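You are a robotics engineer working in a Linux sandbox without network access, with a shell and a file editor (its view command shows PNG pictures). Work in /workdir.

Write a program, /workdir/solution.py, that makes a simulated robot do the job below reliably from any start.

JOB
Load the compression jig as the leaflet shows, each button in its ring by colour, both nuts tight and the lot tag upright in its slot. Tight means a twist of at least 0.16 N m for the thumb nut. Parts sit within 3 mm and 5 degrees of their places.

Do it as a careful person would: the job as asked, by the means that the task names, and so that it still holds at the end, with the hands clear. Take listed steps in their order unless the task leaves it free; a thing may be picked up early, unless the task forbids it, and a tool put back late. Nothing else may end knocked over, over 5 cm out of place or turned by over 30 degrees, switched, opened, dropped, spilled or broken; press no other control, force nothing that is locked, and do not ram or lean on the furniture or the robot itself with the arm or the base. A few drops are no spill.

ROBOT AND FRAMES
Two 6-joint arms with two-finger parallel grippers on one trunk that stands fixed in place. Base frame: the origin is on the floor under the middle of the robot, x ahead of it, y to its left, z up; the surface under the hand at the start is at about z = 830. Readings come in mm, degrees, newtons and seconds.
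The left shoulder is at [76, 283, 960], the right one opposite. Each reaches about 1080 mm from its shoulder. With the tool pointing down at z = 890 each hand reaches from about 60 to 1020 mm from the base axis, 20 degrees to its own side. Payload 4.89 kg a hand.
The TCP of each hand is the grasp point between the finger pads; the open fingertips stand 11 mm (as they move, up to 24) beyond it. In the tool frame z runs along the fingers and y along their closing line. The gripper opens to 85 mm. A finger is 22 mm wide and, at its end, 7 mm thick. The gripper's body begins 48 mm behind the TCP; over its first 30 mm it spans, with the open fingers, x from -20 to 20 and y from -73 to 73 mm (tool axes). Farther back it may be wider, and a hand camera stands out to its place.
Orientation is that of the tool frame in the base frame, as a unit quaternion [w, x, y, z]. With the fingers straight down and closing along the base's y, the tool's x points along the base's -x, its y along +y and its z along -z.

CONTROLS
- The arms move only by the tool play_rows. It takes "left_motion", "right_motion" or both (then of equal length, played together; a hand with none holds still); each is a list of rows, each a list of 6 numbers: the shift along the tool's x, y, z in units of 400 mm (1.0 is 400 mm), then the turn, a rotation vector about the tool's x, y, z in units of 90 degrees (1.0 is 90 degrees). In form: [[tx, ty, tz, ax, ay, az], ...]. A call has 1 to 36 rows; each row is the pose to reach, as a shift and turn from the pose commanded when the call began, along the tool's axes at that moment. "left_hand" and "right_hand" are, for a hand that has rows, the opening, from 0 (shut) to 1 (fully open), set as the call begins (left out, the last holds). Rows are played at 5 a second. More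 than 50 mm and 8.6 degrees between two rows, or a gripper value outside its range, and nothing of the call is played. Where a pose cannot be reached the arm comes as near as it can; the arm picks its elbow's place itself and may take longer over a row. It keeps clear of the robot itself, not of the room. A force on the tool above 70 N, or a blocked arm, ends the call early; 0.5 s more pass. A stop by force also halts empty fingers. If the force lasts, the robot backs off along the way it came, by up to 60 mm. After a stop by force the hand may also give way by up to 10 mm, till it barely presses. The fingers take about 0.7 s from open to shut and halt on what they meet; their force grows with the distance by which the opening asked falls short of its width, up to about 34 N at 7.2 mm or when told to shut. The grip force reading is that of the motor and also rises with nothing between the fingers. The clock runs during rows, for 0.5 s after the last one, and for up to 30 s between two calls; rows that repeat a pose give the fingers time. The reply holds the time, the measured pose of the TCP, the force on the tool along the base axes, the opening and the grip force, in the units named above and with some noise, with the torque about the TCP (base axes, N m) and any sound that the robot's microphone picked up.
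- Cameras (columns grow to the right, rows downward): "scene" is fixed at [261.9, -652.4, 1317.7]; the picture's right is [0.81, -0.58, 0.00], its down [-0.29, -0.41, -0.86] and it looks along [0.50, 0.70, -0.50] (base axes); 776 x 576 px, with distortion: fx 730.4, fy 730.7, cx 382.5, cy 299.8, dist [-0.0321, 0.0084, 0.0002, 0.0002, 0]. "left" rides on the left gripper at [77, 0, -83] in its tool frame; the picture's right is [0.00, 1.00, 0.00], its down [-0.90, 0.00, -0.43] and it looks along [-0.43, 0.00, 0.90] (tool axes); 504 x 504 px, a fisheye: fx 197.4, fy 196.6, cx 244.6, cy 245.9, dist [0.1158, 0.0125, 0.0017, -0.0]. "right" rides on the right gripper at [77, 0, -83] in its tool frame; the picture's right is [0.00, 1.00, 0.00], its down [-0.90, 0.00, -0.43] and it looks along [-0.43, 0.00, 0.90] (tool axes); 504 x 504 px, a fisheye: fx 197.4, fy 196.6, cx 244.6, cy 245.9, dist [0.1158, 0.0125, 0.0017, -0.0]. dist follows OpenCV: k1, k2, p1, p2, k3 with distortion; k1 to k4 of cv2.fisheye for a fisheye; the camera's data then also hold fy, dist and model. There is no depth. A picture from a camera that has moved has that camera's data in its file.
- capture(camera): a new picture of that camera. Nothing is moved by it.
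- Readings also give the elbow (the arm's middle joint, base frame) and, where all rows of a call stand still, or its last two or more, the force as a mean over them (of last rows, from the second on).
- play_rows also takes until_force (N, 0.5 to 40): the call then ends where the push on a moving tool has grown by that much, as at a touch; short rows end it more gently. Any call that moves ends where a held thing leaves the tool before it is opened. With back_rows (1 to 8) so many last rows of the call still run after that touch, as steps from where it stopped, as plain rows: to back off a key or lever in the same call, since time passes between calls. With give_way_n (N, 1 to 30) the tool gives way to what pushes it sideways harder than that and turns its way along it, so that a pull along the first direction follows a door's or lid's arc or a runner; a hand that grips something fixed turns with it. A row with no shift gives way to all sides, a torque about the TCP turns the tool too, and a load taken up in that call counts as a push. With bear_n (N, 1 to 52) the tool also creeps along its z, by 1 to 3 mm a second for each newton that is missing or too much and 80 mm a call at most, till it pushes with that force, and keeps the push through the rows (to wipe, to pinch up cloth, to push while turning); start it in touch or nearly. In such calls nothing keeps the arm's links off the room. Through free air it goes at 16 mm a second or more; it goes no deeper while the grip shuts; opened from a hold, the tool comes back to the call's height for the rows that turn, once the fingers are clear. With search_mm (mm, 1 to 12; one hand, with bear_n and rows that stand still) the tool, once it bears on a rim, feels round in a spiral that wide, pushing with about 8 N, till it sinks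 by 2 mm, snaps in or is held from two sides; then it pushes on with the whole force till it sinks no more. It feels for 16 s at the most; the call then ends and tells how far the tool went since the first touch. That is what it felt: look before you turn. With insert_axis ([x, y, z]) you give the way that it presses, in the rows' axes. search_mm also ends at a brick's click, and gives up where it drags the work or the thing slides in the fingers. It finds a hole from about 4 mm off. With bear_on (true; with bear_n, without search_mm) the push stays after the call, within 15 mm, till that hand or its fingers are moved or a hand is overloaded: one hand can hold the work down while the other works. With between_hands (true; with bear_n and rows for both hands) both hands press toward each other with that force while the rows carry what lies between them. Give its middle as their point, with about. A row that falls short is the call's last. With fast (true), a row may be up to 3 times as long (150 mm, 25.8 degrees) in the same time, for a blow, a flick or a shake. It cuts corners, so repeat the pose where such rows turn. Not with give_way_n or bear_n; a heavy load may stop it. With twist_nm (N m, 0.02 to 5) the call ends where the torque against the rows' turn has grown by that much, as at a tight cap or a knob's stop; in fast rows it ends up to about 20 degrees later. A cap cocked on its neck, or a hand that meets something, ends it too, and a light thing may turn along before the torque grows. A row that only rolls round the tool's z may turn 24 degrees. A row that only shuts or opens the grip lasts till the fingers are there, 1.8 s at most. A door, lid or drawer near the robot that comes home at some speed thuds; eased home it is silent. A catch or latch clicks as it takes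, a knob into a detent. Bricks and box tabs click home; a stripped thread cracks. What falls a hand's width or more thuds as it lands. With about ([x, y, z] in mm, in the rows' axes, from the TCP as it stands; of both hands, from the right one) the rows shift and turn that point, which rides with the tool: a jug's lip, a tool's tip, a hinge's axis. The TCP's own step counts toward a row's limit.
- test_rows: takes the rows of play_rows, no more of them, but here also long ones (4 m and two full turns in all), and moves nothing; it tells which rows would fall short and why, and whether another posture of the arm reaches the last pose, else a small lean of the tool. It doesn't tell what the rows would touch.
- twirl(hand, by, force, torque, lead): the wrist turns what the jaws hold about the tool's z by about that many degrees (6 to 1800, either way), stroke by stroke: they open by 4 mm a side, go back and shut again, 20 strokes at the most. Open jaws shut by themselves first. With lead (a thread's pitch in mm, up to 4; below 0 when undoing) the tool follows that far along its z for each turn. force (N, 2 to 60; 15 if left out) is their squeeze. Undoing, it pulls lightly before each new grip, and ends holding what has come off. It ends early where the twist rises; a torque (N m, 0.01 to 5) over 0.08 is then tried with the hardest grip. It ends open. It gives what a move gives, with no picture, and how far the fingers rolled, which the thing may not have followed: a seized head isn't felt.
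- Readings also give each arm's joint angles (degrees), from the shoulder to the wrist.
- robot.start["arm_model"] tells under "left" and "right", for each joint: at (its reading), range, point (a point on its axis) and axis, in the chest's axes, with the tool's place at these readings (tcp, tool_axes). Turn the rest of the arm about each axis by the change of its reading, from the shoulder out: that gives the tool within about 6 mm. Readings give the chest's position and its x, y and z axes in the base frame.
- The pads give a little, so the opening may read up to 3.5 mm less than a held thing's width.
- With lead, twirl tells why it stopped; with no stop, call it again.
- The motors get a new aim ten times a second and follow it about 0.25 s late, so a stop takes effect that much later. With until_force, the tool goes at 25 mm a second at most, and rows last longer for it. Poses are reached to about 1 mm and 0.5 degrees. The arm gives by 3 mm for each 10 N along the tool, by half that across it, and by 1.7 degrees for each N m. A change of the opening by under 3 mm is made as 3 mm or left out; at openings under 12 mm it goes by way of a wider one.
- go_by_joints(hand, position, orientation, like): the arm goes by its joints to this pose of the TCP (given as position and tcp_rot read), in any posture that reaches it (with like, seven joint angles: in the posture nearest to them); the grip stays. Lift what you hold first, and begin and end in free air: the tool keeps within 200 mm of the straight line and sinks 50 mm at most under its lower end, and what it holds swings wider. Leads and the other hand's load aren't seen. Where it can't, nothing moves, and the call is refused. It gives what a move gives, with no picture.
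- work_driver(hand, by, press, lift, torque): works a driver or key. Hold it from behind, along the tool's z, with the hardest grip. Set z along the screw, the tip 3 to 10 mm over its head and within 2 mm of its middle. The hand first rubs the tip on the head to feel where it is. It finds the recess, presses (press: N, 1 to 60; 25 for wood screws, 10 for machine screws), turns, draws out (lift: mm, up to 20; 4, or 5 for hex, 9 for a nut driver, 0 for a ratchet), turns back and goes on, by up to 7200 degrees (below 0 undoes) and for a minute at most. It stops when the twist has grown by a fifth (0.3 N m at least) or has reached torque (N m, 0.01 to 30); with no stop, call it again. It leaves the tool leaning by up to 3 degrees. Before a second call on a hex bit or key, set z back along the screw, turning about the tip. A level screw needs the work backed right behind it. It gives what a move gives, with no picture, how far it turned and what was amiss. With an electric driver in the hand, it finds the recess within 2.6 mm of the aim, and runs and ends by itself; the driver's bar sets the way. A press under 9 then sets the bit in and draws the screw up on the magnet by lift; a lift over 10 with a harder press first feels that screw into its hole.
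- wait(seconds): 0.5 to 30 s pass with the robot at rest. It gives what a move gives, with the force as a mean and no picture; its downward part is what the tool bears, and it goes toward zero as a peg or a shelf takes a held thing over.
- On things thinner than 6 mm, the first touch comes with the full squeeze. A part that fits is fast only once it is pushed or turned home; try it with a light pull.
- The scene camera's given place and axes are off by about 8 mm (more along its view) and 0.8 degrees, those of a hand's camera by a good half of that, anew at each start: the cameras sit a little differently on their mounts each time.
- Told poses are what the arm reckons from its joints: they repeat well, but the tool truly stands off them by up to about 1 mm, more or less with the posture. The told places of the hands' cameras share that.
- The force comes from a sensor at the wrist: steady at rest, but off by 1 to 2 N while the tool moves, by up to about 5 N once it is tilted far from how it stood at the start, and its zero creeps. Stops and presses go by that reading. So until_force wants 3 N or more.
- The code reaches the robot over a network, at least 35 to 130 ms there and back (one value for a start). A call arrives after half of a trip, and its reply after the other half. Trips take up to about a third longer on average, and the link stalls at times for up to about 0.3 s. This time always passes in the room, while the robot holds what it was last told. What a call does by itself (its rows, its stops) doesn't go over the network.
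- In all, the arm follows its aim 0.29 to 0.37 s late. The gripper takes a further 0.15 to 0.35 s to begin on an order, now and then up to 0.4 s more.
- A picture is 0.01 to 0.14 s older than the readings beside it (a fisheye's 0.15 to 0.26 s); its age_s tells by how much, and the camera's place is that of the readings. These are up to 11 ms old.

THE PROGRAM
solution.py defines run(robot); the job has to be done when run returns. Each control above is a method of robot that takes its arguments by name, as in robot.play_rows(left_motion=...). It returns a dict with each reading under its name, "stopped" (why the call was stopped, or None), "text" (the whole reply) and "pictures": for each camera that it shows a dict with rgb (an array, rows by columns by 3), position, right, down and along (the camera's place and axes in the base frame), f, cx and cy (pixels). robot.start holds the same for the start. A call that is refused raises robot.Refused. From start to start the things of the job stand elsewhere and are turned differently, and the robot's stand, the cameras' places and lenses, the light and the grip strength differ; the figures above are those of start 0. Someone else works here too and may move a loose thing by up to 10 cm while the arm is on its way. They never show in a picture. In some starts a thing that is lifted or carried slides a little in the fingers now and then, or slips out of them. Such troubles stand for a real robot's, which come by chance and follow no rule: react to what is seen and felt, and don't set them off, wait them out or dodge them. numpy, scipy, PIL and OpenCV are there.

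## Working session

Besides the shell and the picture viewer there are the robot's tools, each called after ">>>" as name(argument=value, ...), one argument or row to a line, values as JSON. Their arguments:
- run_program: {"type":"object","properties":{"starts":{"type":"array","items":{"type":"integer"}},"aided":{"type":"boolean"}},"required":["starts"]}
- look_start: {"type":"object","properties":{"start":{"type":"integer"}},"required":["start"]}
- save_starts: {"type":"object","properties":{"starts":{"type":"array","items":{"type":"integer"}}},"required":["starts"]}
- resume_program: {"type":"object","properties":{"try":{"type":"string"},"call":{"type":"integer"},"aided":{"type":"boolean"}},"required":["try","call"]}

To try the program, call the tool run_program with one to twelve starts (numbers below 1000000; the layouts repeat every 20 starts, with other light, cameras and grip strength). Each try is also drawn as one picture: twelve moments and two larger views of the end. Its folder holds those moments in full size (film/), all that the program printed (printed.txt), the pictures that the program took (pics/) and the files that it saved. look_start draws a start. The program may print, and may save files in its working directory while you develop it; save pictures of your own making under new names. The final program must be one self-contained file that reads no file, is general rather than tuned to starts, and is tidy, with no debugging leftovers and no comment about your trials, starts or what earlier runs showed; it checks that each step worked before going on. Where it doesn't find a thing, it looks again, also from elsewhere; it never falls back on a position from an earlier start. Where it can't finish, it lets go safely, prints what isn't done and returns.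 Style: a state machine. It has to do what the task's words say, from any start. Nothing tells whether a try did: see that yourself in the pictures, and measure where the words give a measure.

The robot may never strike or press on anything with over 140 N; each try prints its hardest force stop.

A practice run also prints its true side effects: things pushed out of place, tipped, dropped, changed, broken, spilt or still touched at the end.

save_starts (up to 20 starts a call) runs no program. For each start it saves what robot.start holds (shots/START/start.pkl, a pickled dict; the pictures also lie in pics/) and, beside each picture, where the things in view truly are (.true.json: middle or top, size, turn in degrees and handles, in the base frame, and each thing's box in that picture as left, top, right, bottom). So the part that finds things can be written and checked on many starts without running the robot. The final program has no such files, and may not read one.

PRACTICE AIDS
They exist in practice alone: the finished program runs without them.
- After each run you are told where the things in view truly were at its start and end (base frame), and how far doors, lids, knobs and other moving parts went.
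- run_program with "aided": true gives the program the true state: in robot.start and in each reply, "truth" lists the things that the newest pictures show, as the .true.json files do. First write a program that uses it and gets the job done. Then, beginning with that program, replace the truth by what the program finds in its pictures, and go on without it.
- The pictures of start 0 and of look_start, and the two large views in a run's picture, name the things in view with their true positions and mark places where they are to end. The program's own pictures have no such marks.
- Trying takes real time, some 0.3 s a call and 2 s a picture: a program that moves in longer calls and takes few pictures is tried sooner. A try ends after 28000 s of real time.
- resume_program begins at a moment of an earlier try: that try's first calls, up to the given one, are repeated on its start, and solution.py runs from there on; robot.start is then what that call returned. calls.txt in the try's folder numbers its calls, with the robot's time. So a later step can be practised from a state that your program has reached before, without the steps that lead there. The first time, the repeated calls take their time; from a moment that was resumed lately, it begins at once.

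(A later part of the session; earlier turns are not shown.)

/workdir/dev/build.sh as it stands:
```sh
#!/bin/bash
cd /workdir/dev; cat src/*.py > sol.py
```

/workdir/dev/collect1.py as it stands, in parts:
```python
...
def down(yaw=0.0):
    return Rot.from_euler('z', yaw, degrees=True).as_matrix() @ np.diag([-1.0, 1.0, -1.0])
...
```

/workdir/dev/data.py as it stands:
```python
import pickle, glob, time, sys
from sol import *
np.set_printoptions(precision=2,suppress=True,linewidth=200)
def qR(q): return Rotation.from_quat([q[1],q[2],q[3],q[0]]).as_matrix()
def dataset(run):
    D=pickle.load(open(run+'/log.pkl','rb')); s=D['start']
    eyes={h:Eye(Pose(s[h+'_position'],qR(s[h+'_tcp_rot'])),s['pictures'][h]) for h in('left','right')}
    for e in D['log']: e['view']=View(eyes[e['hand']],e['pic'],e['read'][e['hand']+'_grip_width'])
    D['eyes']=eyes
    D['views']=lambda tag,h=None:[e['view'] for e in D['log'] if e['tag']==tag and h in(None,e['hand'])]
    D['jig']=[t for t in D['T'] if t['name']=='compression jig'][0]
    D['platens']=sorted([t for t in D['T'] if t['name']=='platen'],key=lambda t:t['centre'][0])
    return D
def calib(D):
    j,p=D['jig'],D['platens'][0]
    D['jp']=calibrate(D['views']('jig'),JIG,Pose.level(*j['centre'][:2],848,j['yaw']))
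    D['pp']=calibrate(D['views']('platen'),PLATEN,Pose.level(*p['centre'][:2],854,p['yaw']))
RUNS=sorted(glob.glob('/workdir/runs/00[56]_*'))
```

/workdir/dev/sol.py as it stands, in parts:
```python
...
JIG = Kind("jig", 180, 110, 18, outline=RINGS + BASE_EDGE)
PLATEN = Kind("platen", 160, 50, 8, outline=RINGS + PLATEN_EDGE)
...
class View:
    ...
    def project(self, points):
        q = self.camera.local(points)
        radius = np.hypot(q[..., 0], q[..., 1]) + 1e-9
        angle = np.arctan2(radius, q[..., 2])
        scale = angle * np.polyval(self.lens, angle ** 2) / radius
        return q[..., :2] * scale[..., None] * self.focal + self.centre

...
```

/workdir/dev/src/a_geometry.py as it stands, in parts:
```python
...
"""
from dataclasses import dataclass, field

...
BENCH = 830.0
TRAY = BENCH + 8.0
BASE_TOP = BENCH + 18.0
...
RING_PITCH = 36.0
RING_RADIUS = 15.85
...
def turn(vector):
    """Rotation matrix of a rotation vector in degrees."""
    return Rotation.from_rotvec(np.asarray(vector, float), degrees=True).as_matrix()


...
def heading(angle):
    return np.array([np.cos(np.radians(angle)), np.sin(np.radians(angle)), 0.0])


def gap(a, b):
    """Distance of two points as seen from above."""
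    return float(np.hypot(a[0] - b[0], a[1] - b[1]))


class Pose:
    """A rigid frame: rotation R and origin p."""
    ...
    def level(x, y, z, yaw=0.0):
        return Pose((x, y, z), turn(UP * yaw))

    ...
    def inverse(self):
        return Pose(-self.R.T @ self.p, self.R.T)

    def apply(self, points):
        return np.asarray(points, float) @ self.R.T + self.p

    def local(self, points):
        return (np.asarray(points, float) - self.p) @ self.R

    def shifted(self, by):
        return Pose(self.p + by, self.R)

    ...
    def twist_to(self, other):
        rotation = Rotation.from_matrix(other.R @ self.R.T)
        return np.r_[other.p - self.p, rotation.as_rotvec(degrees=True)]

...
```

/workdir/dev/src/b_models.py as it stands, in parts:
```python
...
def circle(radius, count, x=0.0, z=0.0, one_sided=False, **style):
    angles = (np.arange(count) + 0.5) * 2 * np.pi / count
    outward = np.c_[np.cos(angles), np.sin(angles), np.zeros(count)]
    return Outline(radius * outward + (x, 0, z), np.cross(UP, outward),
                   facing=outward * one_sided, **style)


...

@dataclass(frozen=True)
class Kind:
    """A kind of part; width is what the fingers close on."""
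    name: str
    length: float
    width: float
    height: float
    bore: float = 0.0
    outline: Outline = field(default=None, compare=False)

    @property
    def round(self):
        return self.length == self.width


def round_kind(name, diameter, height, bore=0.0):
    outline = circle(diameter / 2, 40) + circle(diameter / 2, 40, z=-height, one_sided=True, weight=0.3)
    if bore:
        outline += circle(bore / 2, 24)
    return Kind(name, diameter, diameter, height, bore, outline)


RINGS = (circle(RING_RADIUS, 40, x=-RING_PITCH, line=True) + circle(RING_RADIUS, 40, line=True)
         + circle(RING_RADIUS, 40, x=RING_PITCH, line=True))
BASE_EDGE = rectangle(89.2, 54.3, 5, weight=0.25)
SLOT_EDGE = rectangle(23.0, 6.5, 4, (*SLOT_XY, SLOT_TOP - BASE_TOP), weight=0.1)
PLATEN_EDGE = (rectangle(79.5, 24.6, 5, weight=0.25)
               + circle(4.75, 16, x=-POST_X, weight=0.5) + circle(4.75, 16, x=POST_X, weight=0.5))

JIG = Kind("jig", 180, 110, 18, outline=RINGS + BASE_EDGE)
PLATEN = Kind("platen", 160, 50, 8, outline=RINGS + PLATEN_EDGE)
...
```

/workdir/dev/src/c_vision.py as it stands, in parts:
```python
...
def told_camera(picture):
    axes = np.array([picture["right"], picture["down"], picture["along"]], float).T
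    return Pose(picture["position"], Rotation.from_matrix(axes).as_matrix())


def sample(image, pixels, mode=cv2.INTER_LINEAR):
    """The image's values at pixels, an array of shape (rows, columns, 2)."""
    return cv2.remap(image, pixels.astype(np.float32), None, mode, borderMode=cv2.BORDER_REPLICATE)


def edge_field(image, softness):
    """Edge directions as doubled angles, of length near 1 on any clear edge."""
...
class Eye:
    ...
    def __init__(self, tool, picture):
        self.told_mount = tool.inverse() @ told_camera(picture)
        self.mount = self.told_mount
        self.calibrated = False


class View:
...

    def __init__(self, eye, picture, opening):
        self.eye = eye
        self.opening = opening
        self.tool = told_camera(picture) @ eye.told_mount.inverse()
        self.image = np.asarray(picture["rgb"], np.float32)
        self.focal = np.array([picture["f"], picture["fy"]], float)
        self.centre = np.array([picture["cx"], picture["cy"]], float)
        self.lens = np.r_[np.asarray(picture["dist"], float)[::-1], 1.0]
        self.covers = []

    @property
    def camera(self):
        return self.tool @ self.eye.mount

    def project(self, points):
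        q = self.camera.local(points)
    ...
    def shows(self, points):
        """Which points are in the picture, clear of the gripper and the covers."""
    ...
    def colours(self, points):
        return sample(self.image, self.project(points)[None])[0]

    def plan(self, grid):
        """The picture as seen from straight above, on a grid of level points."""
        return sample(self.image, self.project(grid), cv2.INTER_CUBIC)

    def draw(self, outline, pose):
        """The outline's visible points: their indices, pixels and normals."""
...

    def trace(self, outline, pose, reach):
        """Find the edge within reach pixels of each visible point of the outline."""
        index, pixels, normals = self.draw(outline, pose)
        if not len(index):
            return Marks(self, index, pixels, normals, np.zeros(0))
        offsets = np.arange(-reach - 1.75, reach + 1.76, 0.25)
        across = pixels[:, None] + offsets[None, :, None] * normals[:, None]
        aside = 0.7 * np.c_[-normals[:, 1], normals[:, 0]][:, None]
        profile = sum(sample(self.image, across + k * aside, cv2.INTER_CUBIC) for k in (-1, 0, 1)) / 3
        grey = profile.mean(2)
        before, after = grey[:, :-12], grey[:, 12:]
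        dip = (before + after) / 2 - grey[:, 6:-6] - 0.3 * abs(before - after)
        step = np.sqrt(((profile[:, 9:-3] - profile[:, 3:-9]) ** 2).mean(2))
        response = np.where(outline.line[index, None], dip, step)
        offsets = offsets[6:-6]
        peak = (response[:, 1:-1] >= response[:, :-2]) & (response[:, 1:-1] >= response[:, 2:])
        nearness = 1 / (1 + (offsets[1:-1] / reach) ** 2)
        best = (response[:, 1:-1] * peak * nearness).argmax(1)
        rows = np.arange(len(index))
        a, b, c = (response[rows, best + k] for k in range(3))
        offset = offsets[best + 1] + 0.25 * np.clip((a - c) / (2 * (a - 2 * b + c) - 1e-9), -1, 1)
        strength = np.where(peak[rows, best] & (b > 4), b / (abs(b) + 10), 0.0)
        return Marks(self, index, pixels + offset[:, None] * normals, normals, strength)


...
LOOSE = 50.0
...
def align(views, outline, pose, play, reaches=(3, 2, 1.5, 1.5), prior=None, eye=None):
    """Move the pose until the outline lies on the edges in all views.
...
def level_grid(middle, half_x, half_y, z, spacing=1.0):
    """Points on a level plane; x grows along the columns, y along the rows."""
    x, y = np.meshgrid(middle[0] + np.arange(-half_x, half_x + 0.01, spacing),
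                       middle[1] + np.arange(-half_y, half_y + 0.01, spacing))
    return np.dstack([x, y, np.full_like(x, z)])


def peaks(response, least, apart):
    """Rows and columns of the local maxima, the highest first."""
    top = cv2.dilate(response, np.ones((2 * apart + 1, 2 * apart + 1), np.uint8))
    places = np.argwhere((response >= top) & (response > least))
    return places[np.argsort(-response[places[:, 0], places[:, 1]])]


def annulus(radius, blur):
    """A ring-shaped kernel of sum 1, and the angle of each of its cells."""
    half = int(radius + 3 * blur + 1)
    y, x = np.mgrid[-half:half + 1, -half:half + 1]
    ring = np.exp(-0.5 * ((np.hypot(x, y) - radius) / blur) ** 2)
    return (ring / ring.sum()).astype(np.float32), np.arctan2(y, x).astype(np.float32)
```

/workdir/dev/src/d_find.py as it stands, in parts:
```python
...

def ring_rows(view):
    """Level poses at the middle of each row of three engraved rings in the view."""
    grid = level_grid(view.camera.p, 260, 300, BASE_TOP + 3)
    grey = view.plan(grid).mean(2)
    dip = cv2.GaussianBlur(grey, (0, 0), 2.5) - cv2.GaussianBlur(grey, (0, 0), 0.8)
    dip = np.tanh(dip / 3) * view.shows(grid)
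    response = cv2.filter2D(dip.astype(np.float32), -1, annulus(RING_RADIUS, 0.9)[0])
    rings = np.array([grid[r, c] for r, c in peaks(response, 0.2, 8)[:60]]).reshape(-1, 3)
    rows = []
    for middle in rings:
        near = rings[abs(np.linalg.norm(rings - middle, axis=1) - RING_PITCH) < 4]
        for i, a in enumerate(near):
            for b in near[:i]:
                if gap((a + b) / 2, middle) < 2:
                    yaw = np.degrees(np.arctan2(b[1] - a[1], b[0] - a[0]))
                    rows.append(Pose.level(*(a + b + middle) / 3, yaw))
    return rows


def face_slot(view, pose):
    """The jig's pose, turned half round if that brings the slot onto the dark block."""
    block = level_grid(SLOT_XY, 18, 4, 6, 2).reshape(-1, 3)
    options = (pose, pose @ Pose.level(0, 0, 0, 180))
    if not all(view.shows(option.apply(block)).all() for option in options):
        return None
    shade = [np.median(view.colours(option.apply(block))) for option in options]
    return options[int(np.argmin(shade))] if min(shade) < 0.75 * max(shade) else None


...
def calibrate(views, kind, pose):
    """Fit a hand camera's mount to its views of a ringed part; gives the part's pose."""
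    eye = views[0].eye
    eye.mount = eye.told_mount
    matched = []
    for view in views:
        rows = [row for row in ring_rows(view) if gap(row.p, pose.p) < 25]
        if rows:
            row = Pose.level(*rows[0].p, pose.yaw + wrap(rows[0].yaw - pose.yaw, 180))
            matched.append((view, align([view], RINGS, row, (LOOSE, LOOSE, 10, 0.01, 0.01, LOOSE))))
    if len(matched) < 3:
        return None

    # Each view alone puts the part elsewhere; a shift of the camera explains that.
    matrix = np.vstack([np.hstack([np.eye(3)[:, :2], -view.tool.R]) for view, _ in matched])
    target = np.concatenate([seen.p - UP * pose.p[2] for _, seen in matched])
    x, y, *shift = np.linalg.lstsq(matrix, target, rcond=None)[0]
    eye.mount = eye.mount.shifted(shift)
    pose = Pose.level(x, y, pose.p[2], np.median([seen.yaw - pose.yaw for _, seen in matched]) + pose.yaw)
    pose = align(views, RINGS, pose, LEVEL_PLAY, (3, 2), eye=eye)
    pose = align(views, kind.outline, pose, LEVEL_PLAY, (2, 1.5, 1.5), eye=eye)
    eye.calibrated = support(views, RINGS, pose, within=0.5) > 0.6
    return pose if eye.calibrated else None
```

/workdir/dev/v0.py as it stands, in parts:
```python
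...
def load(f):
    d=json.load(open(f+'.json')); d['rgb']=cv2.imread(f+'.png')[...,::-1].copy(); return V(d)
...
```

View /workdir/dev/a.png

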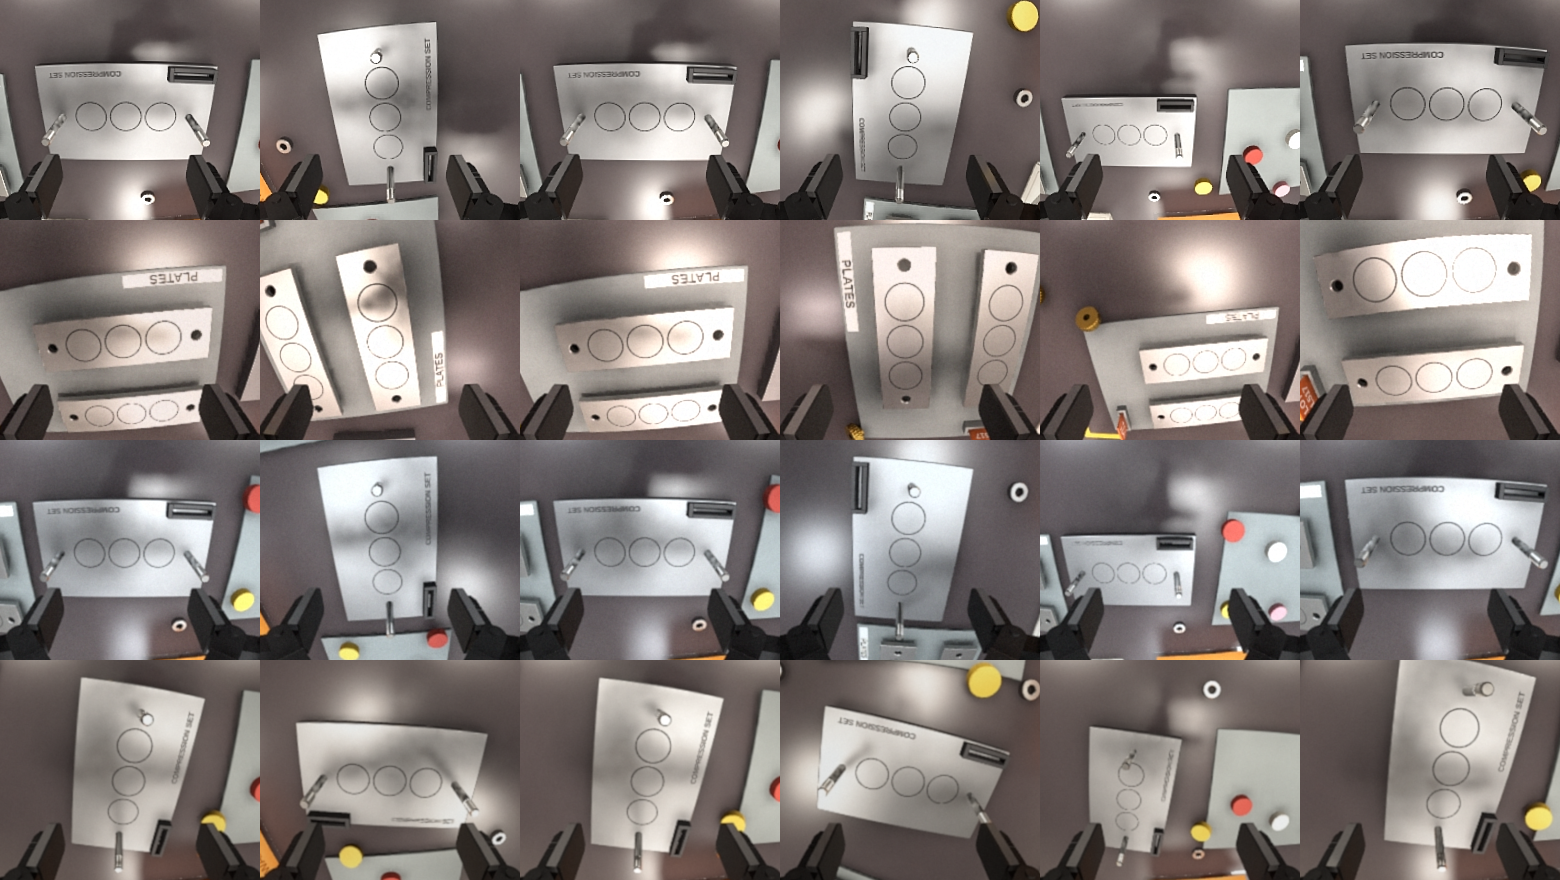

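```bash
cd /workdir/dev; cat > t3.py <<'EOF'
from data import *
for run in RUNS[:7]:
    D=dataset(run)
    for h in('left','right'):
        E=[e for e in D['log'] if e['hand']==h]
        A=np.vstack([np.hstack([np.eye(3)[:,:2],e['view'].tool.R]) for e in E])
        b=np.concatenate([e['pic']['position']-np.array(e['read'][h+'_position']) for e in E])
        x=np.linalg.lstsq(A,b,rcond=None)[0]; r=(b-A@x).reshape(-1,3)
        ang=np.array([Pose(R=qR(e['read'][h+'_tcp_rot'])).twist_to(e['view'].tool)[3:] for e in E])
        print(run[-7:],h[0],x,'res',r.std(0),abs(r).max(0),'ang',ang.mean(0),ang.std(0))
        if run==RUNS[6] and h=='left':
            for e,q in list(zip(E,r))[:18]: print('    ',e['tag'],e['read'][h+'_position'],q)
EOF
python3 t3.py
```

```text
start12 l [  0.5    0.13  76.67   0.08 -83.76] res [0.15 0.19 0.16] [0.28 0.43 0.3 ] ang [ 0.01  0.01 -0.02] [0.08 0.04 0.05]
start12 r [  0.08   0.82  76.84  -0.01 -83.91] res [0.18 0.17 0.17] [0.39 0.27 0.43] ang [-0.03  0.06 -0.03] [0.06 0.05 0.05]
start15 l [ -0.06   0.69  75.44  -0.01 -80.54] res [0.15 0.17 0.18] [0.3  0.33 0.44] ang [-0.    0.06 -0.01] [0.05 0.05 0.04]
start15 r [ -0.82   0.22  76.9    0.17 -83.92] res [0.15 0.19 0.16] [0.35 0.4  0.36] ang [0.03 0.   0.01] [0.07 0.05 0.03]
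_start1 l [ -0.04  -0.73  76.92  -0.09 -83.78] res [0.14 0.18 0.22] [0.3  0.37 0.62] ang [ 0.02 -0.   -0.02] [0.05 0.04 0.03]
_start1 r [  0.86  -0.49  76.93  -0.07 -84.02] res [0.15 0.17 0.19] [0.32 0.27 0.34] ang [ 0.01  0.06 -0.01] [0.04 0.03 0.04]
start10 l [ -0.29   0.64  76.76   0.07 -83.77] res [0.14 0.13 0.18] [0.35 0.35 0.49] ang [ 0.03 -0.05  0.04] [0.05 0.05 0.04]
start10 r [ -0.68   0.26  77.04  -0.2  -83.85] res [0.18 0.12 0.18] [0.35 0.22 0.46] ang [ 0.03 -0.01 -0.01] [0.05 0.05 0.04]
start14 l [ -0.3   -0.42  76.86  -0.11 -83.5 ] res [0.15 0.19 0.15] [0.34 0.45 0.35] ang [0.01 0.03 0.05] [0.05 0.04 0.04]
start14 r [  0.33  -0.48  76.72  -0.14 -83.86] res [0.15 0.13 0.14] [0.33 0.23 0.29] ang [ 0.02 -0.01 -0.04] [0.04 0.05 0.04]
start16 l [ -0.61  -0.74  76.95   0.09 -83.88] res [0.12 0.14 0.2 ] [0.29 0.44 0.47] ang [-0.01 -0.01  0.  ] [0.03 0.04 0.04]
start16 r [  0.1   -1.14  76.66   0.12 -84.12] res [0.15 0.17 0.16] [0.34 0.42 0.34] ang [0.01 0.02 0.03] [0.03 0.03 0.04]
start17 l [ -1.06  -0.17  76.66   0.   -83.91] res [0.13 0.14 0.19] [0.31 0.31 0.59] ang [-0.05 -0.02  0.01] [0.05 0.05 0.04]
     survey [520.1, 420.9, 1040.5] [ 0.07 -0.12 -0.26]
     survey [760.0, 419.7, 1039.4] [0.04 0.01 0.01]
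     survey [759.6, 129.8, 1038.7] [-0.14  0.02 -0.06]
     survey [520.0, 130.3, 1039.8] [-0.16  0.1   0.02]
     jig [688.3, 69.6, 940.5] [0.18 0.31 0.15]
     jig [688.4, 69.8, 940.2] [0.03 0.03 0.18]
     jig [687.5, 70.4, 940.1] [ 0.13 -0.14 -0.19]
     jig [687.8, 70.0, 940.1] [ 0.03 -0.02  0.1 ]
     jig [638.7, 119.8, 989.6] [0.11 0.04 0.19]
     jig [706.6, 49.8, 925.1] [ 0.14 -0.23 -0.38]
     ('A', 1) [786.0, 458.6, 937.1] [0.07 0.16 0.2 ]
     ('B', 1) [736.5, 457.7, 885.8] [ 0.1  -0.08 -0.02]
     ('A', 2) [608.5, 427.0, 935.3] [-0.1  -0.05 -0.  ]
     ('B', 2) [558.1, 426.0, 885.6] [-0.02  0.05 -0.16]
     ('A', 3) [879.8, 329.9, 933.8] [ 0.01 -0.01 -0.19]
     ('B', 3) [837.1, 330.0, 885.0] [-0.07 -0.15  0.12]
     ('A', 4) [776.7, 294.4, 934.8] [ 0.04 -0.1   0.27]
     ('B', 4) [726.9, 293.6, 885.8] [ 0.01  0.05 -0.32]
start17 r [ -0.75  -1.03  76.52  -0.12 -84.21] res [0.1  0.17 0.12] [0.19 0.44 0.23] ang [ 0.    0.03 -0.05] [0.05 0.06 0.04]
```

```bash
cd /workdir/dev; python3 - <<'EOF'
import re
s=open('src/d_find.py').read()
a=s.index('def ring_rows'); b=s.index('def face_slot')
s=s[:a]+'''def ring_rows(view, near=None):
    """Level poses at the middle of each row of three engraved rings, the clearest first."""
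    kernel = annulus(RING_RADIUS, 0.9)[0] - annulus(RING_RADIUS - 4, 1.5)[0]
    rows = []
    for z in BASE_TOP + np.array([3, -8, 14, 25]):
        grid = level_grid(view.camera.p, 260, 300, z) if near is None else level_grid(near, 95, 95, z)
        grey = view.plan(grid).mean(2)
        dip = cv2.GaussianBlur(grey, (0, 0), 2.5) - cv2.GaussianBlur(grey, (0, 0), 0.8)
        dip = np.tanh(dip / 3) * view.shows(grid)
        response = cv2.filter2D(dip.astype(np.float32), -1, kernel)
        places = tuple(peaks(response, 0.22, 8)[:40].T)
        rings, clarity = grid[places], response[places]
        for m, middle in enumerate(rings):
            around = np.flatnonzero(abs(np.linalg.norm(rings - middle, axis=1) - RING_PITCH) < 3)
            for a, b in itertools.combinations(around, 2):
                if gap((rings[a] + rings[b]) / 2, middle) < 1.6:
                    along = rings[b] - rings[a]
                    pose = Pose.level(*rings[[a, b, m]].mean(0), np.degrees(np.arctan2(along[1], along[0])))
                    rows.append((clarity[[a, b, m]].min(), pose))
    distinct = []
    for _, pose in sorted(rows, key=lambda row: -row[0]):
        if all(gap(pose.p, other.p) > 25 for other in distinct):
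            distinct.append(pose)
    return distinct


'''+s[b:]
s=s.replace("rows = [row for row in ring_rows(view) if gap(row.p, pose.p) < 25]","rows = [row for row in ring_rows(view, pose.p) if gap(row.p, pose.p) < 25]")
s=s.replace('''    kernel = annulus(RING_RADIUS, 0.9)[0] - annulus(RING_RADIUS - 4, 1.5)[0]
''','''    kernel = annulus(RING_RADIUS, 0.9)[0] - annulus(RING_RADIUS - 4, 1.5)[0]
''')
open('src/d_find.py','w').write(s)
s=open('src/c_vision.py').read()
s=s.replace('''    half = int(radius + 3 * blur + 1)
    y, x = np.mgrid[-half:half + 1, -half:half + 1]
''','''    y, x = np.mgrid[-20:21, -20:21]
''')
open('src/c_vision.py','w').write(s)
s=open('src/a_geometry.py').read()
s=s.replace("from dataclasses","import itertools\nfrom dataclasses")
open('src/a_geometry.py','w').write(s)
EOF
./build.sh; cat > t4.py <<'EOF'
from data import *
for mode in 'abc':
  S=[];fail=0
  for run in RUNS:
    D=dataset(run)
    for e in D['log']:
        h=e['hand']; v=e['view']
        if mode=='b': v.tool=Pose(e['read'][h+'_position'],qR(e['read'][h+'_tcp_rot']))
        if mode=='c': v.tool=Pose(e['read'][h+'_position'],v.tool.R)
    calib(D)
    for h,p,T,tag,k in(('left',D['jp'],D['jig'],'jig',JIG),('right',D['pp'],D['platens'][0],'platen',PLATEN)):
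        if p is None: fail+=1; continue
        S.append([p.twist_to(align([v],k.outline,p,(50,50,50,.01,.01,50)))[[0,1,2,5]] for v in D['views'](tag)])
  S=np.array(S); print(mode,fail,np.sqrt((S**2).mean((0,1))).round(3),abs(S).max((0,1)),'per view xy',np.sqrt((S[...,:2]**2).mean((0,2))),'z',S[...,2].mean(0))
EOF
python3 t4.py
```

```text
a 0 [0.14 0.16 0.27 0.06] [0.7  0.95 0.91 0.25] per view xy [0.22 0.14 0.13 0.13 0.16 0.11] z [ 0.03 -0.02  0.08  0.09  0.14 -0.04]
b 0 [0.14 0.13 0.2  0.07] [0.74 0.52 0.66 0.24] per view xy [0.21 0.09 0.12 0.1  0.16 0.06] z [ 0.02 -0.02  0.09  0.05  0.2  -0.02]
c 0 [0.14 0.12 0.21 0.05] [0.64 0.51 0.75 0.28] per view xy [0.2  0.09 0.13 0.08 0.16 0.06] z [ 0.02  0.    0.1   0.06  0.2  -0.03]
```

```bash
cd /workdir/dev; python3 - <<'EOF'
s=open('src/c_vision.py').read()
s=s.replace('''    def __init__(self, eye, picture, opening):
        self.eye = eye
        self.opening = opening
        self.tool = told_camera(picture) @ eye.told_mount.inverse()
''','''    def __init__(self, eye, picture, position, opening):
        self.eye = eye
        self.opening = opening
        self.tool = Pose(position, told_camera(picture).R @ eye.told_mount.R.T)
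''')
open('src/c_vision.py','w').write(s)
s=open('data.py').read()
s=s.replace("e['pic'],e['read'][e['hand']+'_grip_width']","e['pic'],e['read'][e['hand']+'_position'],e['read'][e['hand']+'_grip_width']")
s+='''
import os
def loaded(run):
    D=dataset(run); f=run+'/cal.pkl'
    if os.path.exists(f):
        m,D['jp'],D['pp']=pickle.load(open(f,'rb'))
        for h in m: D['eyes'][h].mount=m[h]; D['eyes'][h].calibrated=True
    else:
        calib(D); pickle.dump(({h:e.mount for h,e in D['eyes'].items()},D['jp'],D['pp']),open(f,'wb'))
    return D
def show(im,name='a.png'): cv2.imwrite('/workdir/dev/'+name,np.clip(im,0,255).astype(np.uint8)[...,::-1])
'''
open('data.py','w').write(s)
EOF
./build.sh; cat > t5.py <<'EOF'
from data import *
acc={}
def add(k,v,pose,mid,hx,hy,z):
    g=pose.apply(level_grid(mid,hx,hy,z,.08))
    if v.shows(g[::20,::20]).all(): acc.setdefault(k,[]).append(v.plan(g))
for run in RUNS:
    D=loaded(run); p=D['jp']
    for v in D['views']('jig'):
        for s in(-1,1): add('post%d'%s,v,p,(66*s,0),12,12,53)
        add('slot',v,p,(-65,-45),30,12,12)
        c=p.local(v.camera.p)
        if abs(c[1]+45)<40 and abs(c[0]+65)<50: add('slot2',v,p,(-65,-45),30,12,12)
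    for v in D['views']('platen'):
        for s in(-1,1): add('hole%d'%s,v,D['pp'],(66*s,0),12,12,0)
def gridded(k):
    im=np.mean(acc[k],0); h,w=im.shape[:2]; im=(im-im.min())/(im.max()-im.min())*255
    for x in range(w//2%25,w,25): im[:6,x]=(255,0,0)
    for y in range(h//2%25,h,25): im[y,:6]=(255,0,0)
    im[h//2,::4]=(0,255,0); im[::4,w//2]=(0,255,0)
    return im
print({k:len(v) for k,v in acc.items()})
r1=np.hstack([gridded(k) for k in('post-1','post1','hole-1','hole1')]); r2=np.hstack([gridded('slot'),gridded('slot2')])
show(np.vstack([np.pad(r1,((0,0),(0,r2.shape[1]-r1.shape[1]),(0,0))),r2]))
im=np.mean(acc['slot2'],0).mean(2); print('y',np.c_[np.arange(-12,12.01,.08)-45,im[:,300:450].mean(1)][::6].round(1).tolist())
EOF
python3 t5.py
```

```text
{'post-1': 21, 'slot': 37, 'post1': 39, 'hole-1': 69, 'hole1': 72, 'slot2': 4}
y [[-57.0, 86.5], [-56.5, 86.2], [-56.0, 86.0], [-55.6, 86.0], [-55.1, 86.1], [-54.6, 86.1], [-54.1, 85.6], [-53.6, 84.5], [-53.2, 85.4], [-52.7, 88.6], [-52.2, 92.9], [-51.7, 96.3], [-51.2, 98.2], [-50.8, 98.7], [-50.3, 98.1], [-49.8, 89.8], [-49.3, 72.7], [-48.8, 53.7], [-48.4, 41.2], [-47.9, 33.8], [-47.4, 30.3], [-46.9, 27.9], [-46.4, 33.7], [-46.0, 53.2], [-45.5, 86.3], [-45.0, 121.3], [-44.5, 136.7], [-44.0, 122.9], [-43.6, 90.6], [-43.1, 65.2], [-42.6, 68.6], [-42.1, 85.1], [-41.6, 93.9], [-41.2, 94.0], [-40.7, 94.0], [-40.2, 92.5], [-39.7, 83.3], [-39.2, 66.8], [-38.8, 48.5], [-38.3, 41.8], [-37.8, 52.5], [-37.3, 90.6], [-36.8, 136.6], [-36.4, 162.8], [-35.9, 167.3], [-35.4, 168.7], [-34.9, 169.2], [-34.4, 169.9], [-34.0, 170.9], [-33.5, 172.5], [-33.0, 174.7]]
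```

View /workdir/dev/a.png

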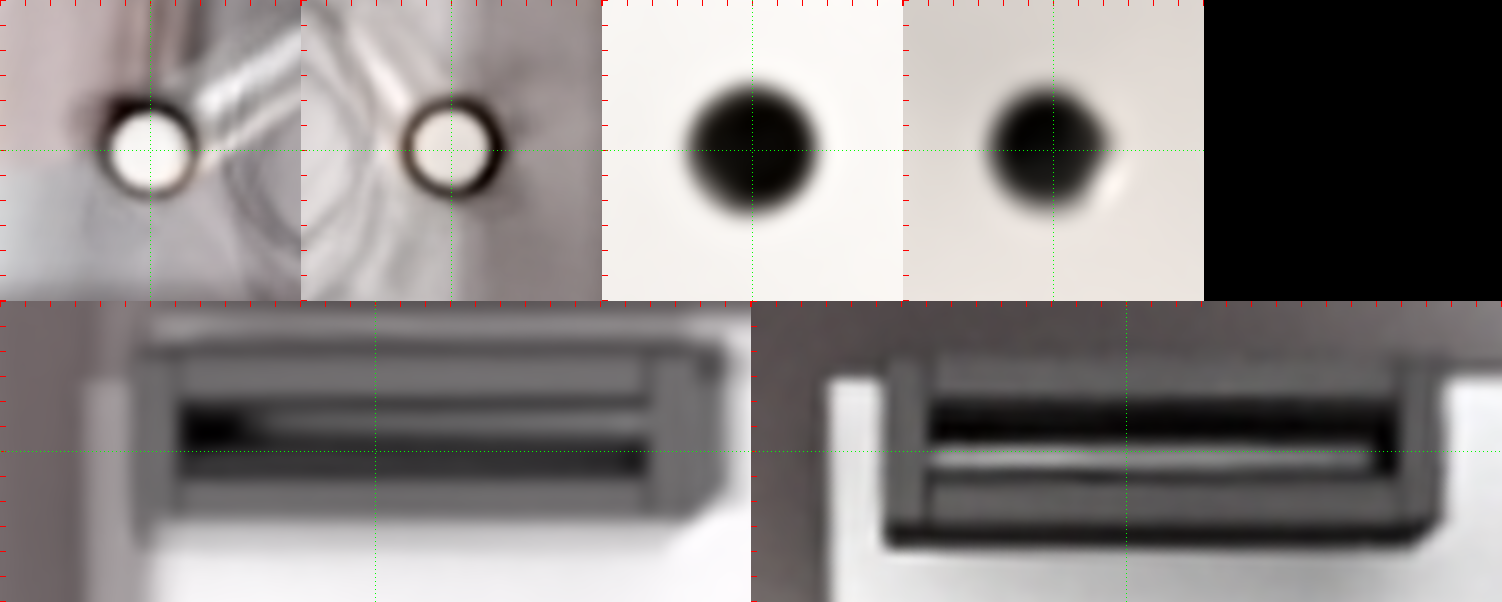

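```bash
cd /workdir
cd dev; sed -i 's/^SLOT_XY = .*/SLOT_XY = (-62.0, -46.0)/' src/a_geometry.py; sed -i 's/rectangle(23.0, 6.5, 4, (\*SLOT_XY, SLOT_TOP - BASE_TOP), weight=0.1)/rectangle(18.8, 3.2, 3, (*SLOT_XY, SLOT_TOP - BASE_TOP), weight=0.25)/; s/circle(4.75, 16/circle(5.0, 16/g' src/b_models.py; ./build.sh; cat > t6.py <<'EOF'
from data import *
import json
ims=[]
def crop(v,c,r=22,s=5):
    u=v.project(np.array(c,float)).round().astype(int); return cv2.resize(v.image[u[1]-r:u[1]+r,u[0]-r:u[0]+r],(2*r*s,2*r*s),interpolation=cv2.INTER_CUBIC)
for run in('005_start15','006_start6','006_start17'):
    D=loaded('../runs/'+run)
    for i,t in enumerate(D['T']):
        if t['name']=='thumb nut' and t['tilt']: print(t); ims+=[crop(D['views']((k,i))[0],t['centre'],28,4) for k in'AB']
sc=[]
for st in(0,1,8,14,17,15,13):
    im=cv2.imread(f'../shots/{st}/pics/000_scene.png')[...,::-1]
    t=max([t for t in json.load(open(f'../shots/{st}/pics/000_scene.true.json'))['things'] if t['name']=='thumb nut'],key=lambda t:(t['tilt'],t['box'][3]))
    b=t['box']; x,y=(b[0]+b[2])//2,(b[1]+b[3])//2
    sc.append(cv2.resize(im[y-28:y+28,x-28:x+28],(224,224),interpolation=cv2.INTER_CUBIC))
show(np.vstack([np.hstack(ims),np.hstack(sc[1:])]))
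EOF
python3 t6.py
```

```text
{'name': 'thumb nut', 'centre': [648.0, -447.0, 842.0], 'size': [30.0, 30.0, 16.0], 'yaw': 94.0, 'tilt': 46, 'foot_top_z': [825.0, 860.0], 'box': [542, 443, 568, 471]}
{'name': 'thumb nut', 'centre': [701.0, -272.0, 842.0], 'size': [30.0, 30.0, 16.0], 'yaw': 113.0, 'tilt': 44, 'foot_top_z': [822.0, 861.0], 'box': [452, 265, 468, 281]}
{'name': 'thumb nut', 'centre': [484.0, -223.0, 842.0], 'size': [30.0, 30.0, 16.0], 'yaw': -18.0, 'tilt': 44, 'foot_top_z': [825.0, 859.0], 'box': [347, 461, 373, 490]}
```

View /workdir/dev/a.png

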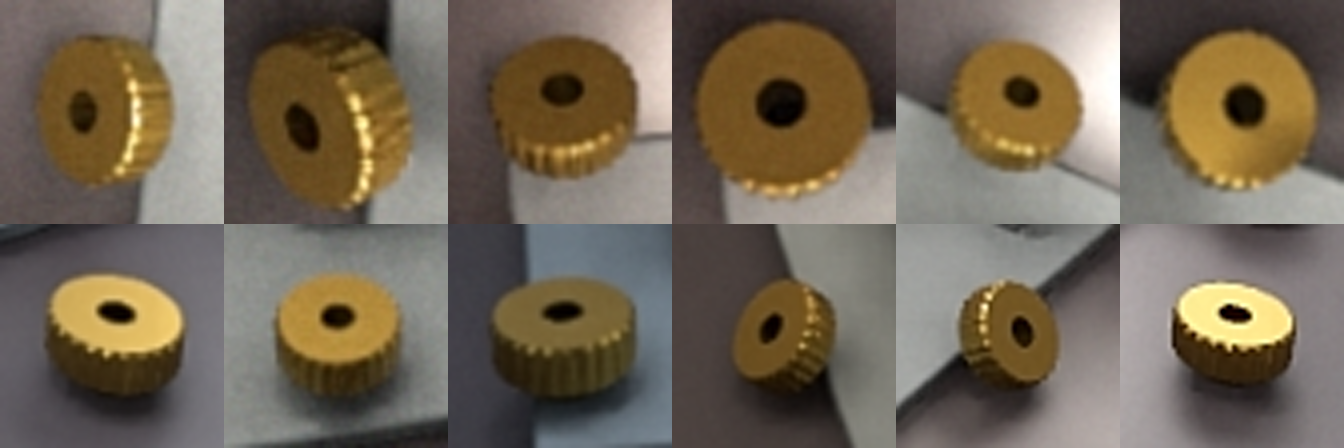

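```bash
cd /workdir
cd dev; python3 - <<'EOF'
s=open('src/b_models.py').read()
a=s.index('@dataclass(frozen=True)'); b=s.index('RINGS = ')
s=s[:a]+'''@dataclass(frozen=True)
class Kind:
    """A kind of part. The fingers close on its width; its rim is the depth of that."""
    name: str
    length: float
    width: float
    height: float
    rim: float
    bore: float = 0.0
    outline: Outline = field(default=None, compare=False)

    @property
    def round(self):
        return self.length == self.width


def round_kind(name, diameter, height, rim, bore=0.0):
    radius = diameter / 2 - 0.2
    outline = circle(radius, 40) + circle(radius, 40, z=-rim, one_sided=True, weight=0.4)
    if bore:
        outline += circle(bore / 2, 24)
    return Kind(name, diameter, diameter, height, rim, bore, outline)


'''+s[b:s.index('JIG = Kind')]+'''JIG = Kind("jig", 180, 110, 18, 18, outline=RINGS + BASE_EDGE)
PLATEN = Kind("platen", 160, 50, 8, 8, outline=RINGS + PLATEN_EDGE)
SPACER = round_kind("spacer", 20, 9.4, 9.4, bore=10.0)
BUTTON = round_kind("button", 29, 12.5, 12.5)
NUT = round_kind("thumb nut", 30, 16, 10.5, bore=8.2)
TAG = Kind("lot tag", 36, 2, 42, 42)


'''
open('src/b_models.py','w').write(s)
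s=open('src/c_vision.py').read()
s=s.replace('''        self.covers = []

''','''        self.covers = []

    @functools.cached_property
    def edges(self):
        return edge_field(self.image, 4.0)

''',1)
s=s.replace('''    def trace(self, outline''','''    def match(self, outline, pose, shifts):
        """How well the outline lies on edges, for each of these shifts of its pose."""
        index, pixels, normals = self.draw(outline, pose)
        if len(index) < 12:
            return np.zeros(len(shifts))
        moved = self.project(pose.p + shifts) - self.project(pose.p)
        field = sample(self.edges, moved[:, None] + pixels)
        doubled = np.c_[normals[:, 0] ** 2 - normals[:, 1] ** 2, 2 * normals[:, 0] * normals[:, 1]]
        weight = outline.weight[index]
        return np.einsum("spk,pk->s", field, doubled * weight[:, None]) / weight.sum()

    def trace(self, outline''')
open('src/c_vision.py','w').write(s)
s=open('src/a_geometry.py').read()
s=s.replace("import itertools","import functools\nimport itertools")
open('src/a_geometry.py','w').write(s)
EOF
cat > src/e_round.py <<'EOF'
def resting_poses(kind, near, floors):
    """Ways for a round part to lie with its middle over a point: flat or leaning."""
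    poses = [Pose.level(*near[:2], floor + kind.height) for floor in floors]
    for lean in (20, 32, 44):
        sin, cos = np.sin(np.radians(lean)), np.cos(np.radians(lean))
        middle = np.array([*near[:2], floors[0] + kind.width / 2 * sin + kind.rim / 2 * cos])
        for direction in range(0, 360, 30):
            R = turn(heading(direction) * lean)
            poses.append(Pose(middle + R[:, 2] * kind.rim / 2, R))
    return poses


def locate_round(views, kind, near, within=10.0, floors=(BENCH, TRAY)):
    """The best-fitting pose of a round part near a point, and how well it fits."""
    shifts = level_grid((0, 0), within, within, 0).reshape(-1, 3)
    guesses = []
    for pose in resting_poses(kind, near, floors):
        scores = sum(view.match(kind.outline, pose, shifts) for view in views)
        guesses.append((scores.max(), pose.shifted(shifts[scores.argmax()])))
    flat, leaning = guesses[:len(floors)], guesses[len(floors):]
    tried = sorted(flat, key=lambda g: -g[0])[:1] + sorted(leaning, key=lambda g: -g[0])[:3]
    fits = []
    for _, guess in tried:
        play = (LOOSE, LOOSE, 2, 8, 8, 0.01) if guess.tilt else (LOOSE, LOOSE, 1, 0.01, 0.01, 0.01)
        pose = align(views, kind.outline, guess, play, (2, 1.5, 1.5))
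        score = np.mean([view.match(kind.outline, pose, np.zeros((1, 3))) for view in views])
        fits.append((score + 0.03 * (guess.tilt == 0), pose))
    return max(fits, key=lambda fit: fit[0])[::-1]


def middle_of(kind, pose):
    """The middle of the part of it that the fingers close on."""
    return pose.apply((0, 0, -kind.rim / 2))


def face_colour(views, kind, pose):
    """The median colour of a round part's top face."""
    radius = (kind.width + kind.bore) / 4
    points = pose.apply(circle(radius, 24).points)
    return np.median(np.vstack([view.colours(points) for view in views]), axis=0)


EOF
./build.sh; cat > t7.py <<'EOF'
from data import *
K={'steel spacer':SPACER,'test button':BUTTON,'thumb nut':NUT}
rng=np.random.default_rng(0); rows=[]; ims=[]
for run in RUNS:
    D=loaded(run); names=iter('pink white blue red yellow green'.split())
    for i,t in enumerate(D['T']):
        if t['name'] not in K: continue
        k=K[t['name']]; vs=D['views'](('A',i))+D['views'](('B',i))
        tr=[e['truth'] for e in D['log'] if e['tag']==('A',i)][0]
        t=min([u for u in tr if u['name']==t['name']],key=lambda u:gap(u['centre'],t['centre']))
        if gap(vs[1].tool.p,t['centre'])>40: continue
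        near=t['centre']+rng.uniform(-6,6,3); t0=time.time()
        p,s=locate_round(vs,k,near); dt=time.time()-t0
        others=[locate_round(vs,o,near)[1] for o in K.values() if o is not k]
        err=p.apply((0,0,-k.height/2))-t['centre']
        free=align(vs,k.outline,p,(50,50,50,.01,.01,.01)); one=align(vs[1:],k.outline,p,(50,50,50,.01,.01,.01))
        rows.append((k.name,s,*others,*err,p.tilt,t['tilt'],free.p[2]-p.p[2],one.p[2]-p.p[2]))
        if t['tilt'] or p.tilt>1 or s<.5 or abs(err).max()>2:
            print(run[-7:],k.name,'s %.2f'%s,np.array(others),'err',err,'tilt %.0f/%d'%(p.tilt,t['tilt']))
            for v in vs:
                u=v.project(np.array(t['centre'])).round().astype(int); im=cv2.resize(v.image[u[1]-30:u[1]+30,u[0]-30:u[0]+30],(150,150),interpolation=cv2.INTER_CUBIC)
                for q in v.draw(k.outline,p)[1]: cv2.circle(im,tuple(((q-u+30.5)*2.5-.5).round().astype(int)),0,(0,255,0))
                ims.append(im)
print('t',dt)
for n in('spacer','button','thumb nut'):
    a=np.array([r[1:] for r in rows if r[0]==n and r[8]==0]); print(n,len(a),'\n  mean',a.mean(0),'\n  std ',a.std(0),'\n  min ',a.min(0),'\n  max ',a.max(0))
ims+=[0*ims[0]]*(-len(ims)%10); show(np.vstack([np.hstack(ims[i:i+10]) for i in range(0,len(ims),10)]))
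EOF
python3 t7.py
```

```text
start12 spacer s 0.75 [0.35 0.42] err [-0.04 -0.54 -0.8 ] tilt 26/31
start12 spacer s 0.67 [0.32 0.39] err [ 0.13  0.14 -0.61] tilt 34/36
start12 button s 0.80 [0.24 0.52] err [-0.24 -0.13 -0.54] tilt 25/27
start15 thumb nut s 0.59 [0.31 0.53] err [-0.86 -0.41  0.16] tilt 41/46
_start1 button s 0.83 [0.28 0.53] err [-0.1   0.14  0.18] tilt 17/18
_start1 spacer s 0.51 [0.34 0.33] err [ 0.73  0.1  -3.51] tilt 0/0
_start1 button s 0.74 [0.31 0.5 ] err [ 0.74 -0.2  -2.18] tilt 30/33
_start1 button s 0.73 [0.26 0.48] err [ 0.48 -0.42 -0.44] tilt 19/21
start10 button s 0.73 [0.24 0.47] err [ 0.85 -0.81 -0.02] tilt 27/25
start10 button s 0.72 [0.29 0.49] err [ 0.18 -1.03 -0.35] tilt 22/29
start10 button s 0.76 [0.62 0.51] err [ 0.19 -1.03 -0.56] tilt 24/25
start14 spacer s 0.89 [0.4  0.43] err [ 4.82  1.1  -6.96] tilt 22/0
start14 spacer s 0.88 [0.39 0.39] err [-1.23  0.34  2.21] tilt 0/0
start16 spacer s 0.64 [0.27 0.37] err [ 0.73  2.   -0.09] tilt 43/40
start16 button s 0.74 [0.29 0.49] err [ 0.16  0.13 -0.28] tilt 24/26
start17 spacer s 0.45 [0.25 0.21] err [ 0.32 -0.42 -1.64] tilt 0/0
start17 spacer s 0.82 [0.31 0.33] err [ 0.5  -0.65 -2.04] tilt 0/0
start17 button s 0.82 [0.3  0.55] err [ 0.05 -0.93 -2.31] tilt 22/25
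start17 thumb nut s 0.73 [0.36 0.72] err [ 0.39 -0.34 -1.74] tilt 43/44
start20 button s 0.71 [0.29 0.48] err [ 0.6   1.42 -1.81] tilt 20/29
_start4 button s 0.73 [0.3  0.51] err [-0.74  0.14  0.21] tilt 22/24
_start4 button s 0.70 [0.29 0.47] err [-1.    0.65 -3.11] tilt 0/33
_start4 button s 0.65 [0.26 0.39] err [-0.51 -0.49 -0.09] tilt 20/21
_start4 thumb nut s 0.88 [0.34 0.87] err [ 1.85 -0.27 -2.04] tilt 0/0
_start6 spacer s 0.85 [0.42 0.44] err [ 4.85 -0.64 -4.73] tilt 24/0
_start6 button s 0.71 [0.25 0.44] err [ 2.23 -0.26 -0.78] tilt 20/20
_start6 button s 0.58 [0.24 0.37] err [ 2.22 -0.04 -0.92] tilt 34/36
_start6 thumb nut s 0.64 [0.35 0.63] err [0.08 0.62 0.84] tilt 49/44
_start7 spacer s 0.85 [0.4  0.46] err [ 4.14 -1.21 -5.85] tilt 23/0
_start7 button s 0.48 [0.17 0.32] err [ 0.56 -0.3   0.02] tilt 0/0
_start7 spacer s 0.62 [0.35 0.33] err [ 1.06 -0.75 -0.57] tilt 32/43
t 0.11402201652526855
spacer 44 
  mean [ 0.84  0.34  0.38  0.52 -0.05 -1.46  1.57  0.   -0.68  0.41] 
  std  [0.09 0.05 0.06 1.22 0.54 1.44 5.8  0.   1.45 8.81] 
  min  [ 0.45  0.25  0.21 -1.23 -1.67 -6.96  0.    0.   -6.25 -5.72] 
  max  [ 0.91  0.45  0.56  4.85  1.1   2.21 23.62  0.    0.49 57.31]
button 57 
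  mean [ 0.81  0.27  0.54  0.13 -0.02 -0.25  0.    0.   -0.1  -0.33] 
  std  [0.07 0.03 0.05 0.62 0.44 0.5  0.   0.   0.17 0.9 ] 
  min  [ 0.48  0.17  0.32 -1.2  -0.9  -1.86  0.    0.   -0.76 -2.18] 
  max  [0.89 0.37 0.6  1.79 1.04 0.75 0.   0.   0.35 2.18]
thumb nut 21 
  mean [ 0.85  0.32  0.84  0.88 -0.12 -1.45  0.    0.   -0.14 -3.11] 
  std  [0.03 0.02 0.04 0.47 0.5  0.38 0.   0.   0.08 0.75] 
  min  [ 0.74  0.29  0.69 -0.01 -1.59 -2.04  0.    0.   -0.43 -4.55] 
  max  [ 0.89  0.37  0.89  1.85  0.64 -0.59  0.    0.   -0.05 -1.4 ]
```

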